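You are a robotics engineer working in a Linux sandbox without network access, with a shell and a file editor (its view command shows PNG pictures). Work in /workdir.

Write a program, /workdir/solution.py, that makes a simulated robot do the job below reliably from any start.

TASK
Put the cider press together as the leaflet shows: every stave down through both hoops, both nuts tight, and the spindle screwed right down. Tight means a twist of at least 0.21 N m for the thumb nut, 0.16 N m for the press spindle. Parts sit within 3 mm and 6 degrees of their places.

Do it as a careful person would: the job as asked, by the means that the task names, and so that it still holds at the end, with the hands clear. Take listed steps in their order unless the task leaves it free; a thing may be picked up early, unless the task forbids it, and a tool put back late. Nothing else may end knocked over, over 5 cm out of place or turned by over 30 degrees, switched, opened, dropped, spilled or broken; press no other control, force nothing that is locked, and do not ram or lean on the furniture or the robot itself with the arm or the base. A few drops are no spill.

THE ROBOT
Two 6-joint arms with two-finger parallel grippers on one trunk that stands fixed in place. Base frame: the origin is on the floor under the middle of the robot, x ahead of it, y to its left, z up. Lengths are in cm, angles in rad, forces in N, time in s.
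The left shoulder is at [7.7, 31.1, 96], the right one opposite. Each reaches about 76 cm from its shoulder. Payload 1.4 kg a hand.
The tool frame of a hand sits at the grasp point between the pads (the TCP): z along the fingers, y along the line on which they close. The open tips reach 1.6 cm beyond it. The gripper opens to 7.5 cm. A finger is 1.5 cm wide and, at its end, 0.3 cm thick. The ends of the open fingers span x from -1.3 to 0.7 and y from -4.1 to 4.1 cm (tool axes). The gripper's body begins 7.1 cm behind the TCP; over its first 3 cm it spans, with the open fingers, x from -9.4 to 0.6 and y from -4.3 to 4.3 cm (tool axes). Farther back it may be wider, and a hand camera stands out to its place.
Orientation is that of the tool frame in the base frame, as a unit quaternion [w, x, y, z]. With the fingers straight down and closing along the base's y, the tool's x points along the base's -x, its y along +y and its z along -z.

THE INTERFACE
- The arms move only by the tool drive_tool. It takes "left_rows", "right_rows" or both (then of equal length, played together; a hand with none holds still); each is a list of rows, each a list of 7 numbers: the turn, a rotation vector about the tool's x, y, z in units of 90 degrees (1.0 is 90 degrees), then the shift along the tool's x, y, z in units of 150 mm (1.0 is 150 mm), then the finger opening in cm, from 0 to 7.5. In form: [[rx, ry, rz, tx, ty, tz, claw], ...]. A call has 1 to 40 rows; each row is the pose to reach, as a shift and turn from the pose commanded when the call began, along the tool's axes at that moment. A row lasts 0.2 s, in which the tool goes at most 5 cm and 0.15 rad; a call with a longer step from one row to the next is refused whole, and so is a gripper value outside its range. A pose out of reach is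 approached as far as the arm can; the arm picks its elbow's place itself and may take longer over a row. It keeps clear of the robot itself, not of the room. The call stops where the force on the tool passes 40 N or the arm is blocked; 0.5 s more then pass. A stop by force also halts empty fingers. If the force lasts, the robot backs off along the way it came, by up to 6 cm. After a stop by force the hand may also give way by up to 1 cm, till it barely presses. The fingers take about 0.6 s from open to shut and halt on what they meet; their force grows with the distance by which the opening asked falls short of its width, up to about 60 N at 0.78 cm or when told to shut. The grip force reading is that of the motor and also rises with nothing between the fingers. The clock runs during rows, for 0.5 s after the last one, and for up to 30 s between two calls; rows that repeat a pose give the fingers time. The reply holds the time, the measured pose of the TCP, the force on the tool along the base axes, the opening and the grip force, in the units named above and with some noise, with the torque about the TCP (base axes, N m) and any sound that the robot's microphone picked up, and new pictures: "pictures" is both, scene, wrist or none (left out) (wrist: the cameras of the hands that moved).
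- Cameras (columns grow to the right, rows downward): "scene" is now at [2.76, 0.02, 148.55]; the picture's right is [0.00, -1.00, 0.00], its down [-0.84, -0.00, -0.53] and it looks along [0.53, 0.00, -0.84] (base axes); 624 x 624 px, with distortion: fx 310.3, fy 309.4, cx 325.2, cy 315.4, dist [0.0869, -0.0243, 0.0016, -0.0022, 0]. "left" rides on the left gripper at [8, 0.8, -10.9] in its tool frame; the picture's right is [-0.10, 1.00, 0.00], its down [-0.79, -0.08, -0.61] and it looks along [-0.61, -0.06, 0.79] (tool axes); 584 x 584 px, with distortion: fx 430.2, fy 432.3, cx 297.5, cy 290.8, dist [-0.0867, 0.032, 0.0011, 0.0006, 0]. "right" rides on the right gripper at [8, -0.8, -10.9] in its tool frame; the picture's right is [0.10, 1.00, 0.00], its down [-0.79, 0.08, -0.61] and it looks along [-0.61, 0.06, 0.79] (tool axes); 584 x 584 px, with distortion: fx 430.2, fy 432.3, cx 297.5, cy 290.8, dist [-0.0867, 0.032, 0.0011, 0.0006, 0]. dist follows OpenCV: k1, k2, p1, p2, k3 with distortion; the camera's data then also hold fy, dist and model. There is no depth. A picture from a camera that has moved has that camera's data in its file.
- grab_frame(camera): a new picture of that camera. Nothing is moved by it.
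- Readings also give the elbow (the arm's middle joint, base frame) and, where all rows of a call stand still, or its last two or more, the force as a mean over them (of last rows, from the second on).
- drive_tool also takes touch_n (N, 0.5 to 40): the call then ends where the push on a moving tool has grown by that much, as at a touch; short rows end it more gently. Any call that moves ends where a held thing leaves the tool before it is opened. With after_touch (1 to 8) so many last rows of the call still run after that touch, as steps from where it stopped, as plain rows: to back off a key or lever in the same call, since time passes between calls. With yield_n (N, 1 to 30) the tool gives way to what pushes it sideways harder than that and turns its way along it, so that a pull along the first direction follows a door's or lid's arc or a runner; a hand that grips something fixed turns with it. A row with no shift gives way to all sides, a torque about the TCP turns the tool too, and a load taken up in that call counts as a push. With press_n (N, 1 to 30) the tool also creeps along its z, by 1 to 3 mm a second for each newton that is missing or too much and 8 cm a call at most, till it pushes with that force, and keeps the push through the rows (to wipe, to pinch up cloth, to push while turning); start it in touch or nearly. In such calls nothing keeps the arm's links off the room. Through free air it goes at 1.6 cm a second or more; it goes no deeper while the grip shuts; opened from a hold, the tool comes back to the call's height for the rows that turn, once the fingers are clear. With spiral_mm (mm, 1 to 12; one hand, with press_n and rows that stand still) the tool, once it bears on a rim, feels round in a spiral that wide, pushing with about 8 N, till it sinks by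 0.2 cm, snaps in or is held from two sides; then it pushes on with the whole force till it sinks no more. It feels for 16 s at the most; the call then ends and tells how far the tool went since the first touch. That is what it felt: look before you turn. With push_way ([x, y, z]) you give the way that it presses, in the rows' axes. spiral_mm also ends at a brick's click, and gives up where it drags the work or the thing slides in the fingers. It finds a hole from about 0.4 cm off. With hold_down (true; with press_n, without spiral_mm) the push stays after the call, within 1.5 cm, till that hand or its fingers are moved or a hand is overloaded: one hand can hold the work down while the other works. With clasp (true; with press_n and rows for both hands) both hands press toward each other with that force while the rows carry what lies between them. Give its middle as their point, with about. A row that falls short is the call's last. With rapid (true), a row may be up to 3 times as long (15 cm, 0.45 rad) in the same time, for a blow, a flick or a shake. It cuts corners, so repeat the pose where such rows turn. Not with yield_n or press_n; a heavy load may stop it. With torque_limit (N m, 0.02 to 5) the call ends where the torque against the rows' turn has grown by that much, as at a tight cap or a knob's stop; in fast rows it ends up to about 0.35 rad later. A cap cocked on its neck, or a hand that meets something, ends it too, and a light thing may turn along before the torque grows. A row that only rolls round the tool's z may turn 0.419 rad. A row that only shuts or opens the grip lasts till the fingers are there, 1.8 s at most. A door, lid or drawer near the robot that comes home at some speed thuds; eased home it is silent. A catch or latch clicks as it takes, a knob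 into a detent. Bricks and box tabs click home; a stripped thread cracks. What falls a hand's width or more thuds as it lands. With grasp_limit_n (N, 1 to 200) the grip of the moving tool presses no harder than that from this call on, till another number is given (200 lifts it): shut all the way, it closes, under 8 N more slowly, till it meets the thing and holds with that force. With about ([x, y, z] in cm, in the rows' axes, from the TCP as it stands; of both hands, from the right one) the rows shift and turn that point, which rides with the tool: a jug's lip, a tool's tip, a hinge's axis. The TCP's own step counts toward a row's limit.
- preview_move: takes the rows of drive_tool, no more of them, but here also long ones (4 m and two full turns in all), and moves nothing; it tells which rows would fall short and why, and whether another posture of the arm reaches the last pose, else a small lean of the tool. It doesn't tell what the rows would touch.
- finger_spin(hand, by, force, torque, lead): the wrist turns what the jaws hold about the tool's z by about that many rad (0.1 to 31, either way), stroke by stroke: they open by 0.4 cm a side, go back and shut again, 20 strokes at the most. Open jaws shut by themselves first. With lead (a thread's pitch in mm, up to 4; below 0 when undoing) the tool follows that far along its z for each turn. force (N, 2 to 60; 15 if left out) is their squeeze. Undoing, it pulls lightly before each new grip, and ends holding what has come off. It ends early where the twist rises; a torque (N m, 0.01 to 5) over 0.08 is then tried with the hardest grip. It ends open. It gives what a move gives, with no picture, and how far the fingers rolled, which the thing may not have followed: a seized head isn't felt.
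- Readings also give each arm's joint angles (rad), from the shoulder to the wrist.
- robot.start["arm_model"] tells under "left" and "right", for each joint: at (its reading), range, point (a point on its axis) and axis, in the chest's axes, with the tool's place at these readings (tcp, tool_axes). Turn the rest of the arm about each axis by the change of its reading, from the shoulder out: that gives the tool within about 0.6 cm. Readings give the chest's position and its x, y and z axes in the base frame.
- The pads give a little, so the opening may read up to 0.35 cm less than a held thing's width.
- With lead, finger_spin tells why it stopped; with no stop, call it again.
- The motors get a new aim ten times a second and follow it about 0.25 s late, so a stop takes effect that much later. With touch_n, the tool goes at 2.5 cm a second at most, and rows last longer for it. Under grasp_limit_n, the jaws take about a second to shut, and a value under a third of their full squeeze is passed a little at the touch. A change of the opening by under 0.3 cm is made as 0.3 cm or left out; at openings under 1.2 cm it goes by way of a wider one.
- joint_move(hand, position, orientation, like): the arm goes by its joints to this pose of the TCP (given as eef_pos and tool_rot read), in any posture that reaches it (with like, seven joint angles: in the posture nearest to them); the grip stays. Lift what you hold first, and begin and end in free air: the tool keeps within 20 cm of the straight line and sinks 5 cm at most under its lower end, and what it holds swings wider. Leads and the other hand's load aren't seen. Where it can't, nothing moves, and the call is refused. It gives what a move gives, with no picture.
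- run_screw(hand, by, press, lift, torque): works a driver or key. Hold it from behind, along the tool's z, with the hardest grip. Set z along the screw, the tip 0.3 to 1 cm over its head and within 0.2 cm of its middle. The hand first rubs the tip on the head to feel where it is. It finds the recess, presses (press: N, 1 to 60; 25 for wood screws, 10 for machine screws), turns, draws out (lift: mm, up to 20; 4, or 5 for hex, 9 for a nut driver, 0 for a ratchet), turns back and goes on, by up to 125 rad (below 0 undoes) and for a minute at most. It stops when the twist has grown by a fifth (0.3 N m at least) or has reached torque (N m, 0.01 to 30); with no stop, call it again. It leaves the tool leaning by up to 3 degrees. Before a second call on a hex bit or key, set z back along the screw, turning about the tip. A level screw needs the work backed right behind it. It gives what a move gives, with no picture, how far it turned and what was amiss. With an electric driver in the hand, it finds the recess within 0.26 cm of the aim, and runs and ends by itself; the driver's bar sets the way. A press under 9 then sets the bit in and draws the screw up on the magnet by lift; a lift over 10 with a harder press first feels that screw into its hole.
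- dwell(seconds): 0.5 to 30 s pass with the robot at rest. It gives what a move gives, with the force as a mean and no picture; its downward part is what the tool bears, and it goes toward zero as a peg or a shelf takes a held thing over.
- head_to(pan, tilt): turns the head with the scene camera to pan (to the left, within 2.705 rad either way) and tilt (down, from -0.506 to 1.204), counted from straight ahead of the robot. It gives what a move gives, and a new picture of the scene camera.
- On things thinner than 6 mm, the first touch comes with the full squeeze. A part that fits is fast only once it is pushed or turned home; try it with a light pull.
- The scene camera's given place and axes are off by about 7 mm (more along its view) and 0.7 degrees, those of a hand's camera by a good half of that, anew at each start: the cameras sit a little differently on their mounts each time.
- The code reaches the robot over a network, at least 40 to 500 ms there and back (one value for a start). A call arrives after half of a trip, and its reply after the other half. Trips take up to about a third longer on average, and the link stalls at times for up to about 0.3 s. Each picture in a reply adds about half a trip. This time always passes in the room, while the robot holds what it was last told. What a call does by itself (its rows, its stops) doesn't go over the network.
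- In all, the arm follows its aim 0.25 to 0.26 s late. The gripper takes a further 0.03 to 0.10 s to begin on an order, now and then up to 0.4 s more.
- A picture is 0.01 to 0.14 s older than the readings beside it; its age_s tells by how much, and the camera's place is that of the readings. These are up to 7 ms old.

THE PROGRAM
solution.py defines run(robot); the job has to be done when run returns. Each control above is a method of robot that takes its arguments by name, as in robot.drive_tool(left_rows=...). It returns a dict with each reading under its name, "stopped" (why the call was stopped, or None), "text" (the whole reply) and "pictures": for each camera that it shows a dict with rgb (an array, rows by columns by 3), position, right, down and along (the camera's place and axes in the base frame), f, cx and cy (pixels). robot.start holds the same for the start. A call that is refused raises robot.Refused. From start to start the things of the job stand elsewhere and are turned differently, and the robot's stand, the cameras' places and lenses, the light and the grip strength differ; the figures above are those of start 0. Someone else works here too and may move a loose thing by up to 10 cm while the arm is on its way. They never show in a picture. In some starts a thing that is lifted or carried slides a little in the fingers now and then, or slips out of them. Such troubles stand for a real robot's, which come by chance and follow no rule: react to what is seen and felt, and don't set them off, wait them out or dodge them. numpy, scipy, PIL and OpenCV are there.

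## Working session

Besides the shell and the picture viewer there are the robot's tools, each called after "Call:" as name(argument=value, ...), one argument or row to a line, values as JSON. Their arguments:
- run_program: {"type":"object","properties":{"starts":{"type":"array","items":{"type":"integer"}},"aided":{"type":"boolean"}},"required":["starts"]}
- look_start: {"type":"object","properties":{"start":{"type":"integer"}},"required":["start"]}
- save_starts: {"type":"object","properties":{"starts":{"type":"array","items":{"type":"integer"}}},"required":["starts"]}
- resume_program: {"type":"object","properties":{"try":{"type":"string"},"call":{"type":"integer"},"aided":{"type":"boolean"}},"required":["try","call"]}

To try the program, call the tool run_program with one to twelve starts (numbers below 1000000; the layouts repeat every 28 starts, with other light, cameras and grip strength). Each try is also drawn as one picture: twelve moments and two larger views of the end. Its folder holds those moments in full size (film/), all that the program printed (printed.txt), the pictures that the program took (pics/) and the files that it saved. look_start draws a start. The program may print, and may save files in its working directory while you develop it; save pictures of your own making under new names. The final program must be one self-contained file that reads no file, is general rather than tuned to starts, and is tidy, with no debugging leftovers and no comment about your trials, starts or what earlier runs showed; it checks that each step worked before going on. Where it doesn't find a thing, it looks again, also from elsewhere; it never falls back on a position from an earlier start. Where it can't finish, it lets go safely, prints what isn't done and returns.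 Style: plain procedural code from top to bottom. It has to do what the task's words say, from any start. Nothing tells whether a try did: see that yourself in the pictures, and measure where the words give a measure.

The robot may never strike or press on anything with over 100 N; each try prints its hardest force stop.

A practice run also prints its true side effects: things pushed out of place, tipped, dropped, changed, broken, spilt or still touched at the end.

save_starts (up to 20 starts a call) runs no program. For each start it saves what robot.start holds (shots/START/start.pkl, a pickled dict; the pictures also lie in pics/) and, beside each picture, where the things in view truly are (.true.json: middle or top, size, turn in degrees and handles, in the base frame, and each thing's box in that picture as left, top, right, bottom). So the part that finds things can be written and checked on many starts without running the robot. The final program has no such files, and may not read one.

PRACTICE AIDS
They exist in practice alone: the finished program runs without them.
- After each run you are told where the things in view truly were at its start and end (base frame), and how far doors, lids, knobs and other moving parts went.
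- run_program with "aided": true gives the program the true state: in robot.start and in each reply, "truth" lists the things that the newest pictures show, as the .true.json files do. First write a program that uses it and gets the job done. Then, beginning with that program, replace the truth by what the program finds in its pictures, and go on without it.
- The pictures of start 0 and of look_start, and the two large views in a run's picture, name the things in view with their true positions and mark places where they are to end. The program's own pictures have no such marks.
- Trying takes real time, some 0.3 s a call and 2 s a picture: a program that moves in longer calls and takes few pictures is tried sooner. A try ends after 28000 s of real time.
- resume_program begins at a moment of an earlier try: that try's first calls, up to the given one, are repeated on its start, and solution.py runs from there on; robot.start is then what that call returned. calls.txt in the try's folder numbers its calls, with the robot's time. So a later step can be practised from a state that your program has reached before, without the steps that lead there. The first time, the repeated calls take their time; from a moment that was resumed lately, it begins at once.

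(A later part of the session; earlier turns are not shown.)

```bash
cd /workdir; ls; wc -l p/*.py
```

```text
ba0.py
ba1.py
ba2.py
ba3.py
ba4.py
ba_cams.pkl
ba_state.pkl
bg.sh
bg_a.txt
crop.py
d
d_bak
e10.py
e11.py
e12.py
e13.py
e14.py
e15.py
e16.py
e8.py
e9.py
ed.py
ends.py
ev.sh
f
fake.py
fake_bg.py
fb.pkl
fb.py
fk.sh
fs.py
lib.py
map.py
mk.sh
mont.py
montage.py
off.py
ov.py
p
p_023
p_026
p_029
p_033
p_034
p_035
pf
pics
plot.py
runs
shots
solution.py
src
start0
t1.py
t10.py
t11.py
t12.py
t2.py
t20.py
t21.py
t22.py
t23.py
t24.py
t25.py
t26.py
t27.py
t28.py
t29.py
t3.py
t30.py
t31.py
t32.py
t33.py
t34.py
t35.py
t36.py
t37.py
t38.py
t39.py
t4.py
t40.py
t41.py
t42.py
t43.py
t44.py
t45.py
t46.py
t47.py
t48.py
t49.py
t5.py
t50.py
t51.py
t52.py
t53.py
t54.py
t6.py
t7.py
t8.py
t9.py
v
v1.py
w.sh
wstat.py
   177 p/01_geometry.py
   167 p/02_shapes.py
   202 p/03_edges.py
   301 p/04_belief.py
   250 p/05_moves.py
   259 p/06_find.py
   259 p/07_plan.py
   145 p/07b_look.py
   301 p/08_work.py
   105 p/09_screw.py
   170 p/09b_pan.py
    99 p/09c_run.py
    93 p/dev.py
    37 p/x1.py
    63 p/x2.py
    16 p/x3.py
    47 p/x4.py
    40 p/x5.py
    22 p/x6.py
     4 p/x7.py
     7 p/x8.py
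    23 p/x9.py
  2787 total
```

```bash
cd /workdir; cat p/05_moves.py
```

```text
# ---------------------------------------------------------------- keeping clear

ARMS_APART = 5.


def standing(skip=()):
    """All that stands about, as [(prisms, pose)].

    A lost thing may be anywhere near its last place, and ghosts are what a plan has to leave room for.
    """
    things = [(BULK[thing['kind']], thing['T']) for thing in others_than(skip) if not thing['hand']]
    for thing in THINGS:
        if thing['lost'] and thing['was'] and not thing['on']:
            corners = carried(thing['T'], MODEL[thing['kind']]['points']) - pivot(thing)
            things.append((np.array([[0, 0, -30, corners[:, 2].max(), 0, 0, norm(corners[:, :2]).max() + 5, 99]]), pose(p=pivot(thing))))
    return things + NOW['walls'] + NOW['ghosts'] + [(BULK['trunk'], np.eye(4))]


def obstacles(skip=()):
    return prism_set(standing(skip))


def prism_set(placed):
    prisms = np.vstack([p for p, _ in placed])
    frames = np.array([T @ pose(p=[x, y, (bottom + top) / 2]) for p, T in placed for x, y, bottom, top in p[:, :4]])
    half = np.c_[prisms[:, 4:6] + prisms[:, 6:7], (prisms[:, 3] - prisms[:, 2]) / 2]
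    return dict(prisms=prisms, frames=frames, half=half, extent=(np.abs(frames[:, :3, :3]) @ half[..., None])[..., 0])


def gaps(points, radii, room, far=3.):
    """The gap between balls and the nearest prism of room, counted up to far."""
    P, r = points.reshape(-1, 3), np.broadcast_to(radii, points.shape[:-1]).ravel()
    gap = np.full(len(P), far)
    for prism, frame, half, extent in zip(room['prisms'], room['frames'], room['half'], room['extent']):
        near = np.flatnonzero(P[:, 2] - r < frame[2, 3] + extent[2] + far)
        near = near[(np.abs(P[near, :2] - frame[:2, 3]) < extent[:2] + far + r[near, None]).all(1)]
        if len(near):
            local = np.abs((P[near] - frame[:3, 3]) @ frame[:3, :3])
            out = local[:, :2] - prism[4:6]
            side = norm(np.maximum(out, 0)) + np.minimum(out.max(1), 0) - prism[6]
            out = np.c_[np.maximum(side, -side - prism[7]), local[:, 2] - half[2]]
            gap[near] = np.minimum(gap[near], norm(np.maximum(out, 0)) + np.minimum(out.max(1), 0) - r[near])
    return gap.reshape(points.shape[:-1])


def arm_balls(hand, T, opening):
    """Balls that fill hand, wrist and forearm with the tool at the poses T."""
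    balls = BALLS[hand]
    points, wrist, _ = chain(hand, inverse(hand, T))
    own = balls[:, :3] + np.multiply.outer(opening, balls[:, 4:] * EY / 2)
    joint = carried(pose(wrist, points[..., 3, :]), [[-6.3, 0, 0], [-3.5, 0, -6], [0, 0, -7.4]])
    forearm = points[..., 2:3, :] + (points[..., 1:2, :] - points[..., 2:3, :]) * np.linspace(.2, 1, 5)[:, None]
    return np.concatenate([carried(T, own), joint, forearm], -2), np.r_[balls[:, 3], 4, 3.3, 4, [4.2] * 5]


def clearance(hand, T, opening, room, cargo=None, partner=None):
    """The least gap that the arm, and points that it carries, keep with the tool at the poses T."""
    points, radii = arm_balls(hand, T, opening)
    if cargo is not None:
        points, radii = np.concatenate([points, carried(T, cargo)], -2), np.r_[radii, np.zeros(len(cargo))]
    gap = np.minimum(gaps(points, radii, room), points[..., 2] - radii - TABLE).min(-1)
    if partner is not None:
        theirs, sizes = partner
        coarse = (radii > .9) | (np.arange(len(radii)) % 4 == 0)
        points, radii = points[..., coarse, :], radii[coarse]
        apart = norm(points)[..., None] ** 2 + norm(theirs) ** 2 - 2 * points @ theirs.T
        gap = np.minimum(gap, (np.sqrt(np.maximum(apart, 0)) - radii[:, None] - sizes).min((-1, -2)) - ARMS_APART)
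    return gap


def cargo_of(hand):
    thing = held(hand)
    return carried(thing['T'], SKIN[thing['kind']]) if thing else None


def as_partner(hand, poses=None):
    """Balls that fill an arm where it is, or at each of some poses."""
    poses = tool(hand)[None] if poses is None else poses
    points, radii = arm_balls(hand, poses, width(hand))
    coarse = (radii > .9) | (np.arange(len(radii)) % 4 == 0)
    points, radii = points[:, coarse].reshape(-1, 3), np.tile(radii[coarse], len(poses))
    if held(hand):
        cargo = carried(poses, cargo_of(hand)).reshape(-1, 3)
        points, radii = np.vstack([points, cargo]), np.r_[radii, np.zeros(len(cargo))]
    return points, radii


def route(hand, goal, opening):
    """Tool poses between which the arm gets to goal by its joints without touching anything, or None."""
    start, room, cargo, partner = tool(hand), obstacles(), cargo_of(hand), as_partner(OTHER[hand])
    ends = np.array([start, goal])
    near_ends = np.minimum(clearance(hand, ends, opening, room, cargo, partner), 1.5) - .15
    vias = [raised(backed(T, back), up) for T in ends for back, up in ((0, 3), (0, 7), (0, 12), (0, 17), (5, 0), (5, 5), (10, 4), (7, 11))]
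    middle = inverse(hand, ends)[:, 0]
    for count in (12, 60):
        towards = RANDOM.uniform(middle.min() - .3, middle.max() + .3, count)
        places = SHOULDER[hand] + turn(UP, towards)[:, :, 0] * RANDOM.uniform(26, 56, (count, 1)) + UP * RANDOM.uniform(2, 20, (count, 1))
        extra = pose(leaning(towards + RANDOM.normal(0, .5, count), RANDOM.uniform(.5, 1.3, count)), places)
        nodes = np.concatenate([np.array(vias), extra])
        nodes = nodes[ease(hand, nodes) > .03]
        nodes = np.concatenate([ends, nodes[clearance(hand, nodes, opening, room, cargo, partner) > 1.5]])
        q = inverse(hand, nodes)
        cost = norm((q[:, None] - q) * [45, 35, 30, 22, 22, 22]) + 4
        free = set()
        while True:
            before = dijkstra(cost, indices=0, return_predecessors=True)[1]
            if before[1] < 0:
                break
            path = [1]
            while path[0]:
                path.insert(0, before[path[0]])
            for a, b in zip(path, path[1:]):
                if (a, b) not in free:
                    T = forward(hand, np.linspace(q[a], q[b], int(cost[a, b] / 1.5)))
                    away = norm(T[:, None, :3, 3] - ends[:, :3, 3])
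                    if (clearance(hand, T, opening, room, cargo, partner) < np.minimum((near_ends + .2 * away).min(1), 1.5)).any():
                        cost[a, b] = cost[b, a] = 0
                        break
                    free.add((a, b))
            else:
                return nodes[path]
    return None


# ---------------------------------------------------------------- moving

def paced(at, step, angle=.13):
    """Poses at(0..1), a row apart, that start and end gently."""
    for n in range(1, 400):
        speed = np.minimum(np.minimum(np.arange(n), np.arange(n)[::-1]) + 1, 3)
        T = at(np.r_[0, np.cumsum(speed) / speed.sum()])
        turns = norm(rotvec(T[1:, :3, :3] @ np.swapaxes(T[:-1, :3, :3], 1, 2)))
        if norm(np.diff(T[:, :3, 3], axis=0)).max() <= step and turns.max() <= angle:
            return list(T[1:])


def straight(A, B, step=1.5):
    return paced(lambda s: twisted(A, np.outer(s, twist_to(A, B))), step)


def rows_for(hand, commands, opening):
    D = inv(NOW['command'][hand]) @ commands
    return np.c_[rotvec(D[:, :3, :3]) / (np.pi / 2), D[:, :3, 3] / 15, np.full(len(D), opening)].tolist()


def play(commands, free=True, **options):
    """Plays commanded poses {hand: poses}. Returns why the robot stopped on the way, if it did."""
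    for k in range(0, max(len(T) for T in commands.values()), 40):
        rows = {hand + '_rows': rows_for(hand, T[k:k + 40], NOW['opening'][hand]) for hand, T in commands.items()}
        reply = NOW['robot'].drive_tool(**rows, **options)
        take_readings(reply)
        stopped = reply['stopped'] or next((key for key in reply if 'out of reach' in key), None)
        for hand, T in commands.items():
            last = T[k:k + 40][-1]
            NOW['calm'][hand] = 0 if stopped else NOW['calm'][hand] + free
            trust = 1 if stopped else free * max(1 / (NOW['calm'][hand] + 1), .12)
            NOW['command'][hand] = twisted(last, trust * twist_to(last, NOW['reading'][hand]))
        trace_play(commands, reply, stopped, options)
        check_loads()
        if stopped:
            return stopped
    return None


def small_steps(hand, commands, angle=.147):
    """Fills in commands wherever the step from the one before is too long for a row."""
    T = np.concatenate([NOW['command'][hand][None], commands])
    return np.array([row for A, B in zip(T, T[1:]) for row in paced(lambda s: twisted(A, np.outer(s, twist_to(A, B))), 4.8, angle)])


def commands_for(hand, poses, angle=.147):
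    """The commands that truly bring the tool to poses."""
    return small_steps(hand, forward(hand, angles_for(hand, np.array(poses))), angle)


def aimed(hand):
    """Where the tool would truly be if it were just where it was told to go."""
    return tool(hand) @ inv(NOW['reading'][hand]) @ NOW['command'][hand]


def glide(hand, goal, step=1.5, **options):
    """Moves the tool in a straight line."""
    return play({hand: commands_for(hand, straight(aimed(hand), goal, step) + [goal])}, **options)


def set_jaws(hand, opening, **options):
    NOW['opening'][hand] = opening
    return play({hand: np.array([NOW['command'][hand]] * 2)}, free=False, **options)


def withdraw(hand):
    """Takes the fingers away from what is between or beside them."""
    start, room = aimed(hand), obstacles()
    ways = np.array([backed(start, 4.5), raised(backed(start, 2.5), 2.5), raised(start, 4.5), backed(start, 3.)])
    steps = np.array([twisted(start, np.outer([.2, .4, .7, 1], twist_to(start, T))) for T in ways])
    gap = clearance(hand, steps, width(hand), room, partner=as_partner(OTHER[hand]))
    worth = np.minimum(gap.min(1), .25) * 4 + .2 * np.minimum(gap[:, -1], 1.5) + 200 * np.minimum(ease(hand, steps).min(1) - .02, 0)
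    if ease(hand, ways[worth.argmax()]) > -.02:
        glide(hand, ways[worth.argmax()], 1.)


def park_poses(hand):
    towards, out, high = grid(SIDE[hand] * np.array([.95, .6, .2, -.3]), [30, 25], [6, 12])
    return pose(leaning(towards, .45), SHOULDER[hand] + turn(UP, towards)[:, :, 0] * out[:, None] + UP * high[:, None])


def make_way(hand, partner):
    """Parks an arm if it is near balls that the other one is going to fill."""
    room, opening = obstacles(), width(hand)
    if clearance(hand, tool(hand), opening, room, partner=partner) >= min(clearance(hand, tool(hand), opening, room), 1.5):
        return
    poses = park_poses(hand)
    poses = poses[(ease(hand, poses) > .05) & (clearance(hand, poses, opening, room, partner=partner) > 1.5)]
    if not any(travel(hand, T, ask=False) for T in poses):
        raise RuntimeError('the arms are in each other\'s way')


def travel(hand, goal, opening=None, then=(), ask=True):
    """Takes the tool to goal round all obstacles, with room for the poses that it will then take. Tells whether it got there."""
    opening = NOW['opening'][hand] if opening is None else opening
    widest = width(hand) if held(hand) else max(opening, width(hand))
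    if ease(hand, goal) < 0:
        return False
    if not held(hand) and clearance(hand, tool(hand), widest, obstacles()) < .3:
        withdraw(hand)
    if ask:
        make_way(OTHER[hand], as_partner(hand, np.array([goal, *then])))
    path = route(hand, goal, widest)
    if path is None and ask and travel(OTHER[hand], park_poses(OTHER[hand])[0], ask=False):
        path = route(hand, goal, widest)
    if path is None:
        return False
    q = inverse(hand, path)
    poses = [T for a, b in zip(q, q[1:]) for T in paced(lambda s: forward(hand, a + np.outer(s, b - a)), 3.5 if held(hand) else 4.4)]
    NOW['opening'][hand] = opening
    commands = np.concatenate([NOW['command'][hand][None], commands_for(hand, poses + [goal])])
    if stopped := play({hand: commands[1:]}):
        reached = norm(commands[:, :3, 3] - NOW['reading'][hand][:3, 3]).argmin()
        play({hand: small_steps(hand, commands[:max(reached, 1)][:-6:-1])})
    return not stopped


def park():
    """Takes both hands up and aside."""
    for hand in HANDS:
        poses = park_poses(hand)
        if norm(twist_to(poses[0], tool(hand))) > 1:
            any(travel(hand, T, None if held(hand) else 7.5, ask=False) for T in poses)
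```

```bash
cd /workdir; cat p/07_plan.py
```

```text
# ---------------------------------------------------------------- choosing grips

ALL_ROUND = np.arange(0, 360, 15)
TILTS = np.r_[-60:45:7.5, 45:70:2.5, 75:121:7.5]
ANY_TILTS, FAR_TILTS = np.arange(-180, 180, 7.5), np.arange(48, 76, 2)
FLATS = 36, 72, 108, 144, 216, 252, 288, 324


def joined(*sets):
    return [np.concatenate(a) for a in zip(*sets)]


def grips(spots, tilts=TILTS, depth=1.):
    """Tool poses in a thing's frame, with the widths gripped and a cost, for spots (point, headings, width, cost)."""
    found = []
    for point, headings, across, cost in spots:
        towards, tilt = grid(np.radians(headings), np.radians(tilts))
        found.append((backed(pose(leaning(towards, tilt), point), depth), np.full(len(tilt), across),
                      cost + .25 * np.clip(tilt - .35, -1.5, 1.5) ** 2))
    return joined(*found)


def face_grips(aside, depth, cost):
    """Grips on the two faces of the spindle's knob."""
    towards, roll = grid(np.radians(np.arange(0, 360, 3)), [-np.pi / 2, np.pi / 2])
    T = backed(pose(leaning(towards, np.pi / 2) @ turn(UP, roll), (SHAFT + .78) * UP), depth) @ pose(p=aside * EX)
    return T, np.full(len(T), 1.56), np.full(len(T), cost)


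def bush_grips():
    """Grips on the beam's low bush, with the fingertips' lower corners down on the beam."""
    towards, tilt = grid(np.radians(np.r_[60:121:7.5, 240:301:7.5]), np.radians(np.r_[15:45:5, 45:60:2.5]))
    R = leaning(towards, tilt)
    T = pose(R, BEAM_TOP * UP - R @ [.58, 0, TIPS])
    return T, np.full(len(T), 2.4), .3 + .25 * (tilt - .35) ** 2


def stave_grips(heights, tilts=TILTS):
    """Grips on a stave's faces and sides; those off its middle are for one that lies flat."""
    spots = ((0, [0, 180], 1.2, 0), (0, [90, 270], 2.3, 0), (-.35, [90], 2.3, .05), (.35, [270], 2.3, .05))
    return grips([([0, y, z], headings, across, cost + more) for z, cost in heights for y, headings, across, more in spots], tilts)


def wall_grips(angles, across, cost, high=5.35, ahead=0., tilts=TILTS):
    """Grips on the upper hoop, with one finger inside it."""
    return grips([(turn(UP, np.radians(a)) @ [across / 2 + 4.04, s * ahead, high], [a + s * 90], across, cost)
                  for a in angles for s in (-1, 1)], tilts)


GRIPS = dict(
    hoop=wall_grips(FLATS, 1.98, 0),
    stave=stave_grips(((8.3, .02), (7.6, 0))),
    plunger=grips([([0, 0, z], ALL_ROUND, 2.38, cost) for z, cost in ((8.7, 0), (7.6, .02))]),
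    sleeve=grips([([0, 0, z], ALL_ROUND, 1.96, cost) for z, cost in ((3.7, 0), (2.4, .03), (4.9, .08))]),
    beam=grips([([x, 0, 1.08], [0, 180], 3.2, .04 * abs(x)) for x in (0, -3, 3)]),
    nut=grips([([0, 0, 1.08], ALL_ROUND, 3., 0)]),
    spindle=joined(grips([([0, 0, SHAFT + .5], ALL_ROUND, 2 * KNOB, 0)]), face_grips(0, 2.55, .3)))
# Further grips, too slight for fitting a part but good enough for moving it about the table.
ANY_GRIPS = dict(
    GRIPS,
    hoop=joined(GRIPS['hoop'], wall_grips(range(18, 360, 36), 2.3, .3), wall_grips(FLATS, 1.98, .15, 5.65, .6, FAR_TILTS)),
    sleeve=joined(GRIPS['sleeve'], grips([([0, 0, 5.15], ALL_ROUND, 1.96, .2)], FAR_TILTS, 1.25)),
    stave=joined(GRIPS['stave'], stave_grips(((6, .05), (4.5, .05)), ANY_TILTS)),
    beam=joined(GRIPS['beam'], bush_grips()),
    nut=joined(GRIPS['nut'], grips([([0, 0, z], ALL_ROUND, 3., .1) for z in (1.08, .65)], ANY_TILTS),
               grips([([0, 0, 1.25], ALL_ROUND, 3., .2)], FAR_TILTS, 1.2)),
    spindle=joined(GRIPS['spindle'], face_grips(-1.3, 2.1, .4), face_grips(1.3, 2.1, .4),
                   grips([([0, 0, z], ALL_ROUND, across, cost) for z, across, cost in ((4.8, 1.1, .1), (3, 1.1, .2), (1.1, .94, .3))],
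                         np.arange(22.5, 165, 7.5), .8)))
TURNED_OVER = {kind: pose(turn(EX, np.pi), height * UP) for kind, height in dict(stave=9, sleeve=5.6).items()}
# How far above its seat a part clears the press, and how far above it the close fit begins.
CLEAR = dict(hoop=9.4, stave=9., plunger=9., sleeve=8.8, beam=3.2, nut=1.4, spindle=3.6)
ENTRY = dict(CLEAR, stave=6.2, plunger=6.2)
# How far above its seat a threaded part meets its thread.
THREAD_TOP = dict(nut=.72, spindle=1.4)
# The heights above its seat at which a part may be let go. The beam slides down by itself: in the grip it would tip and jam.
DROPS = dict({kind: (0.,) for kind in CLEAR}, stave=(0., .6, 1.2, 1.8), beam=(1.9,), **{kind: (z,) for kind, z in THREAD_TOP.items()})
APPROACH, JAW_GAP, LIGHT_GRIP = 6., 1.3, 16
# Holes into which a fingertip can hook.
HOLES = dict(beam=[[0, 0, BUSH_TOP]], hoop=SLOT * turn(UP, np.arange(10) * np.pi / 5)[:, 0])


def alike(kind, T):
    """The poses in which a part is just as it is at T."""
    poses = T @ pose(turn(UP, np.radians(ALL_ROUND if kind in ROUND else [0, 180])))
    return np.concatenate([poses, poses @ TURNED_OVER[kind]]) if kind in TURNED_OVER else poses


def upright(T):
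    return T[2, 2] > .95


def lift_for(thing):
    """How far a part has to be lifted to come free."""
    if thing['on'] and base_of(thing)['kind'] == 'pan':
        return CLEAR[thing['kind']] + 1
    return 4. if thing['on'] else 2.


def pick_ease(hand, thing, start, tools, across, room):
    """How well a hand takes a thing at start with each of the tool poses; below 0 it cannot.

    The more often a thing has been tried, the less room the fingers ask for.
    """
    way = np.array([tools, backed(tools, APPROACH / 3), backed(tools, APPROACH), raised(tools, lift_for(thing))])
    worth = np.minimum(ease(hand, way).min(0) - .04, .25)
    good = np.flatnonzero(worth > 0)
    gap = clearance(hand, way[:3, good], across[good] + JAW_GAP, room).min(0, initial=9)
    worth[good] = np.where(gap > max(.17 - .1 * thing['tries'], -.1), (worth[good] + .2 * np.clip(gap, 0, .5)) * (1 - .5 * np.abs(tools[good, 2, 1])), -1)
    return worth


def best_pick(thing, skip=()):
    """How well a part can be taken at best, were some things not there, and the balls that the arm then fills."""
    grip, across, _ = ANY_GRIPS[thing['kind']]
    worth = np.array([pick_ease(hand, thing, thing['T'], thing['T'] @ grip, across, obstacles(skip)) for hand in HANDS])
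    h, g = np.unravel_index(worth.argmax(), worth.shape)
    return worth[h, g], arm_balls(HANDS[h], thing['T'] @ grip[g], across[g])


def pick_options(thing, start, choice):
    """For each hand: the grips with which it can take a thing from start, their widths, and how good they are."""
    kind, options = thing['kind'], []
    grip, across, cost = choice[kind]
    if kind in TURNED_OVER and not upright(start):
        grip, across, cost = joined(choice[kind], (TURNED_OVER[kind] @ grip, across, cost))
    cost = cost + RANDOM.uniform(0, .15 * thing['tries'], len(cost)) + .1 * thing['tries']
    room = prism_set([(BULK[kind], start)] + standing([thing]))
    for hand in HANDS:
        taking = pick_ease(hand, thing, start, start @ grip, across, room)
        options += [(hand, grip[taking > 0], across[taking > 0], (taking - cost)[taking > 0])] * int((taking > 0).any())
    return options


def best_put(thing, options, goals, rise=2.5, drops=(0.,)):
    """The best of the options for taking a thing and lowering it by rise to one of the goals, or None.

    Where the hand cannot go all the way down, it may let go at the least of the heights drops that it gets to.
    """
    room, best = obstacles([thing]), None
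    for hand, grip, across, taking in options:
        g, k = grid(np.arange(len(grip)), np.arange(len(goals)))
        put = goals[k] @ grip[g]
        near = slack(inverse(hand, raised(put, rise))) > -.1
        g, k, put = g[near], k[near], put[near]
        room_left = ease(hand, np.array([put, raised(put, rise + 1.5)])).min(0) - .04
        worth = np.where(room_left > 0, taking[g] + np.minimum(room_left, .25) * 1.5, -9)
        worth[carried(put, BALLS[hand][-1:, :3])[:, 0, 2] < TABLE + BALLS[hand][-1, 3] - drops[-1]] = -9
        order = np.argsort(-worth)[:min(np.sum(worth > -9), 400)]
        for some in np.array_split(order, len(order) // 25 + 1):
            if not len(some) or best and worth[some[0]] + .2 < best['worth']:
                break
            heights = np.r_[drops, np.linspace(drops[-1], rise, 5)[1:]]
            gap = clearance(hand, raised(put[some], heights[:, None]), across[g[some]] + .7, room)
            gap = np.minimum.accumulate(gap[::-1])[::-1][:len(drops)]
            total = np.where(gap > .17, worth[some] + .25 * np.minimum(gap, .8) - .12 * np.array(drops)[:, None], -9)
            d, j = np.unravel_index(total.argmax(), total.shape)
            if total[d, j] > (best['worth'] if best else -9):
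                i = some[j]
                best = dict(worth=total[d, j], hand=hand, grip=grip[g[i]], across=across[g[i]], goal=goals[k[i]], drop=drops[d])
    return best


def seat_pose(seat):
    return seat['on']['T'] @ seat['T']


def seat_plan(thing, seat, start):
    kind = thing['kind']
    return best_put(thing, pick_options(thing, start, GRIPS), alike(kind, seat_pose(seat)), CLEAR[kind], DROPS[kind])


def from_arms(points):
    """The level distance of points from the nearer shoulder."""
    return norm(points[..., None, :2] - [SHOULDER[hand][:2] for hand in HANDS]).min(-1)


def free_places(thing, way, count):
    """Poses in which a part can rest in one way, within reach and clear of all else; the better ones tend to come first.

    The beam can also lie on the empty rack.
    """
    rack, places = of_kind('rack')[0], []
    floors = [(*NOW['table'], 40000, obstacles([thing]))]
    if thing['kind'] == 'beam' and len(with_riders(rack)) == 1:
        floors.append((raised(rack['T'], BULK['rack'][0, 3]), BULK['rack'][0, 4:6] - 2.5, count, obstacles([thing, rack])))
    for T, half, samples, room in floors:
        spots = carried(T, RANDOM.uniform(-1, 1, (samples, 3)) * np.r_[half, 0])
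        spots = spots[(np.abs(from_arms(spots) - 46) < 18) & (gaps(spots + UP, 0., room) > 2.5)]
        poses = resting(thing['kind'], way, spots, RANDOM.uniform(0, 2 * np.pi, len(spots)))
        points = carried(poses, SKIN[thing['kind']])
        gap = np.minimum(gaps(points, 0., room, 6.), inland(points) - 3 * (thing['kind'] in ROUND)).min(1)
        worth = gap - .5 * np.maximum(from_arms(spots) - 56, 0) + 2 * RANDOM.gumbel(size=len(gap))
        places.append(poses[gap > 1.5][np.argsort(-worth[gap > 1.5])[:count]])
    return np.concatenate(places)


def relay_plan(thing, onward, ways):
    """The best move of a part to rest on the table in one of some ways, or None.

    onward(pose) gives the plan, if any, by which the part would go on from there.
    """
    options, plans = pick_options(thing, thing['T'], ANY_GRIPS), []
    for way in ways if options else []:
        for T in free_places(thing, way, 250):
            if (plan := best_put(thing, options, alike(thing['kind'], T))) and (after := onward(T)):
                plans.append(dict(plan, worth=min(plan['worth'], after['worth'])))
            if len(plans) == 20:
                break
        if plans:
            break
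    return max(plans, key=lambda plan: plan['worth'], default=None)


def raising_plan(thing, start):
    """The best way to stand a part up where it lies, or None."""
    spot = carried(start, [MODEL[thing['kind']]['middle']])[0]
    return best_put(thing, pick_options(thing, start, ANY_GRIPS), pose(turn(UP, np.radians(ALL_ROUND)), [*spot[:2], TABLE]))


def lasso_plan(hoop, thing, options):
    """A plan, out of some options, for taking the hoop frame and lowering it round a far part, with the way for pulling that in.

    Where there is little room or reach, the hoops pass closer by the part and lean back a little.
    """
    size, room = np.ptp(carried(thing['T'], SKIN[thing['kind']]), axis=0), obstacles([hoop, thing])
    high, rise, manners = .2 * size[2], .8 * size[2], ((3.2, .8, 0), (3.3, .3, .04), (3.4, .1, .09), (3.6, -.2, .09), (3.7, -.6, .12))
    for inner, outer, lean, option in [(*manner, option) for manner in manners for option in options]:
        inward = unit((SHOULDER[option[0]] - pivot(thing)) * [1, 1, 0])
        centre = pivot(thing) * [1, 1, 0] + inward * (inner - size[:2].max() / 2) + (TABLE + high) * UP
        goals = pose(turn(np.cross(UP, inward), lean * high) @ turn(UP, np.radians(np.arange(0, 360, 6))), centre)
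        for far, aside in zip(*grid([9, 6], [0, -.35, .35, -.7, .7])) if best_put(hoop, [option], goals, rise) else []:
            way = far * turn(UP, aside) @ inward
            passed = shifted(goals, np.multiply.outer([[0], [.5], [1]], way))
            free = (gaps(carried(passed, SKIN['hoop']), 0., room).min(2) > [[outer], [.8], [.8]]).all(0)
            plan = best_put(hoop, [option], goals[free], rise)
            if plan and clearance(option[0], shifted(plan['goal'] @ plan['grip'], np.outer([.3, .6, 1], way)), 2., room).min() > .8:
                return dict(plan, way=way, rise=rise + 1.5)
    return None


def hook_plan(thing):
    """The best hand, pose over a hole of a far part, and way for drawing that part nearer, or None."""
    kind, room, plans = thing['kind'], obstacles([thing]), []
    top = carried(thing['T'], MODEL[kind]['points'])[:, 2].max()
    for hand in HANDS:
        for hole in carried(thing['T'], HOLES[kind]) if kind in HOLES else []:
            towards, tilt, roll = grid(heading(hole - SHOULDER[hand]) + np.linspace(-.6, .6, 7), np.arange(.6, 1.2, .05), [-.8, 0, .8])
            R, ways = leaning(towards, tilt) @ turn(UP, roll), -7 * turn(UP, towards)[:, :, 0]
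            corner = np.c_[-np.sign(R[:, 2, :2].round(3)) * [.58, .3], np.full(len(R), TIPS)]
            tools = pose(R, [*hole[:2], top] - np.einsum('nij,nj->ni', R, corner))
            poses = np.array([raised(tools, 2.), tools, shifted(tools, ways / 2), shifted(tools, ways)])
            drawn_to = carried(thing['T'], SKIN[kind]) + ways[:, None]
            worth = np.min([ease(hand, poses).min(0) - .04, (clearance(hand, poses, 0., room).min(0) - .6) / 3,
                            gaps(drawn_to, 0., room).min(1) - .5], 0)
            plans.append(dict(worth=worth.max(), hand=hand, over=inv(thing['T']) @ tools[worth.argmax()], way=ways[worth.argmax()]))
    return max((plan for plan in plans if plan['worth'] > 0), key=lambda plan: plan['worth'], default=None)
```

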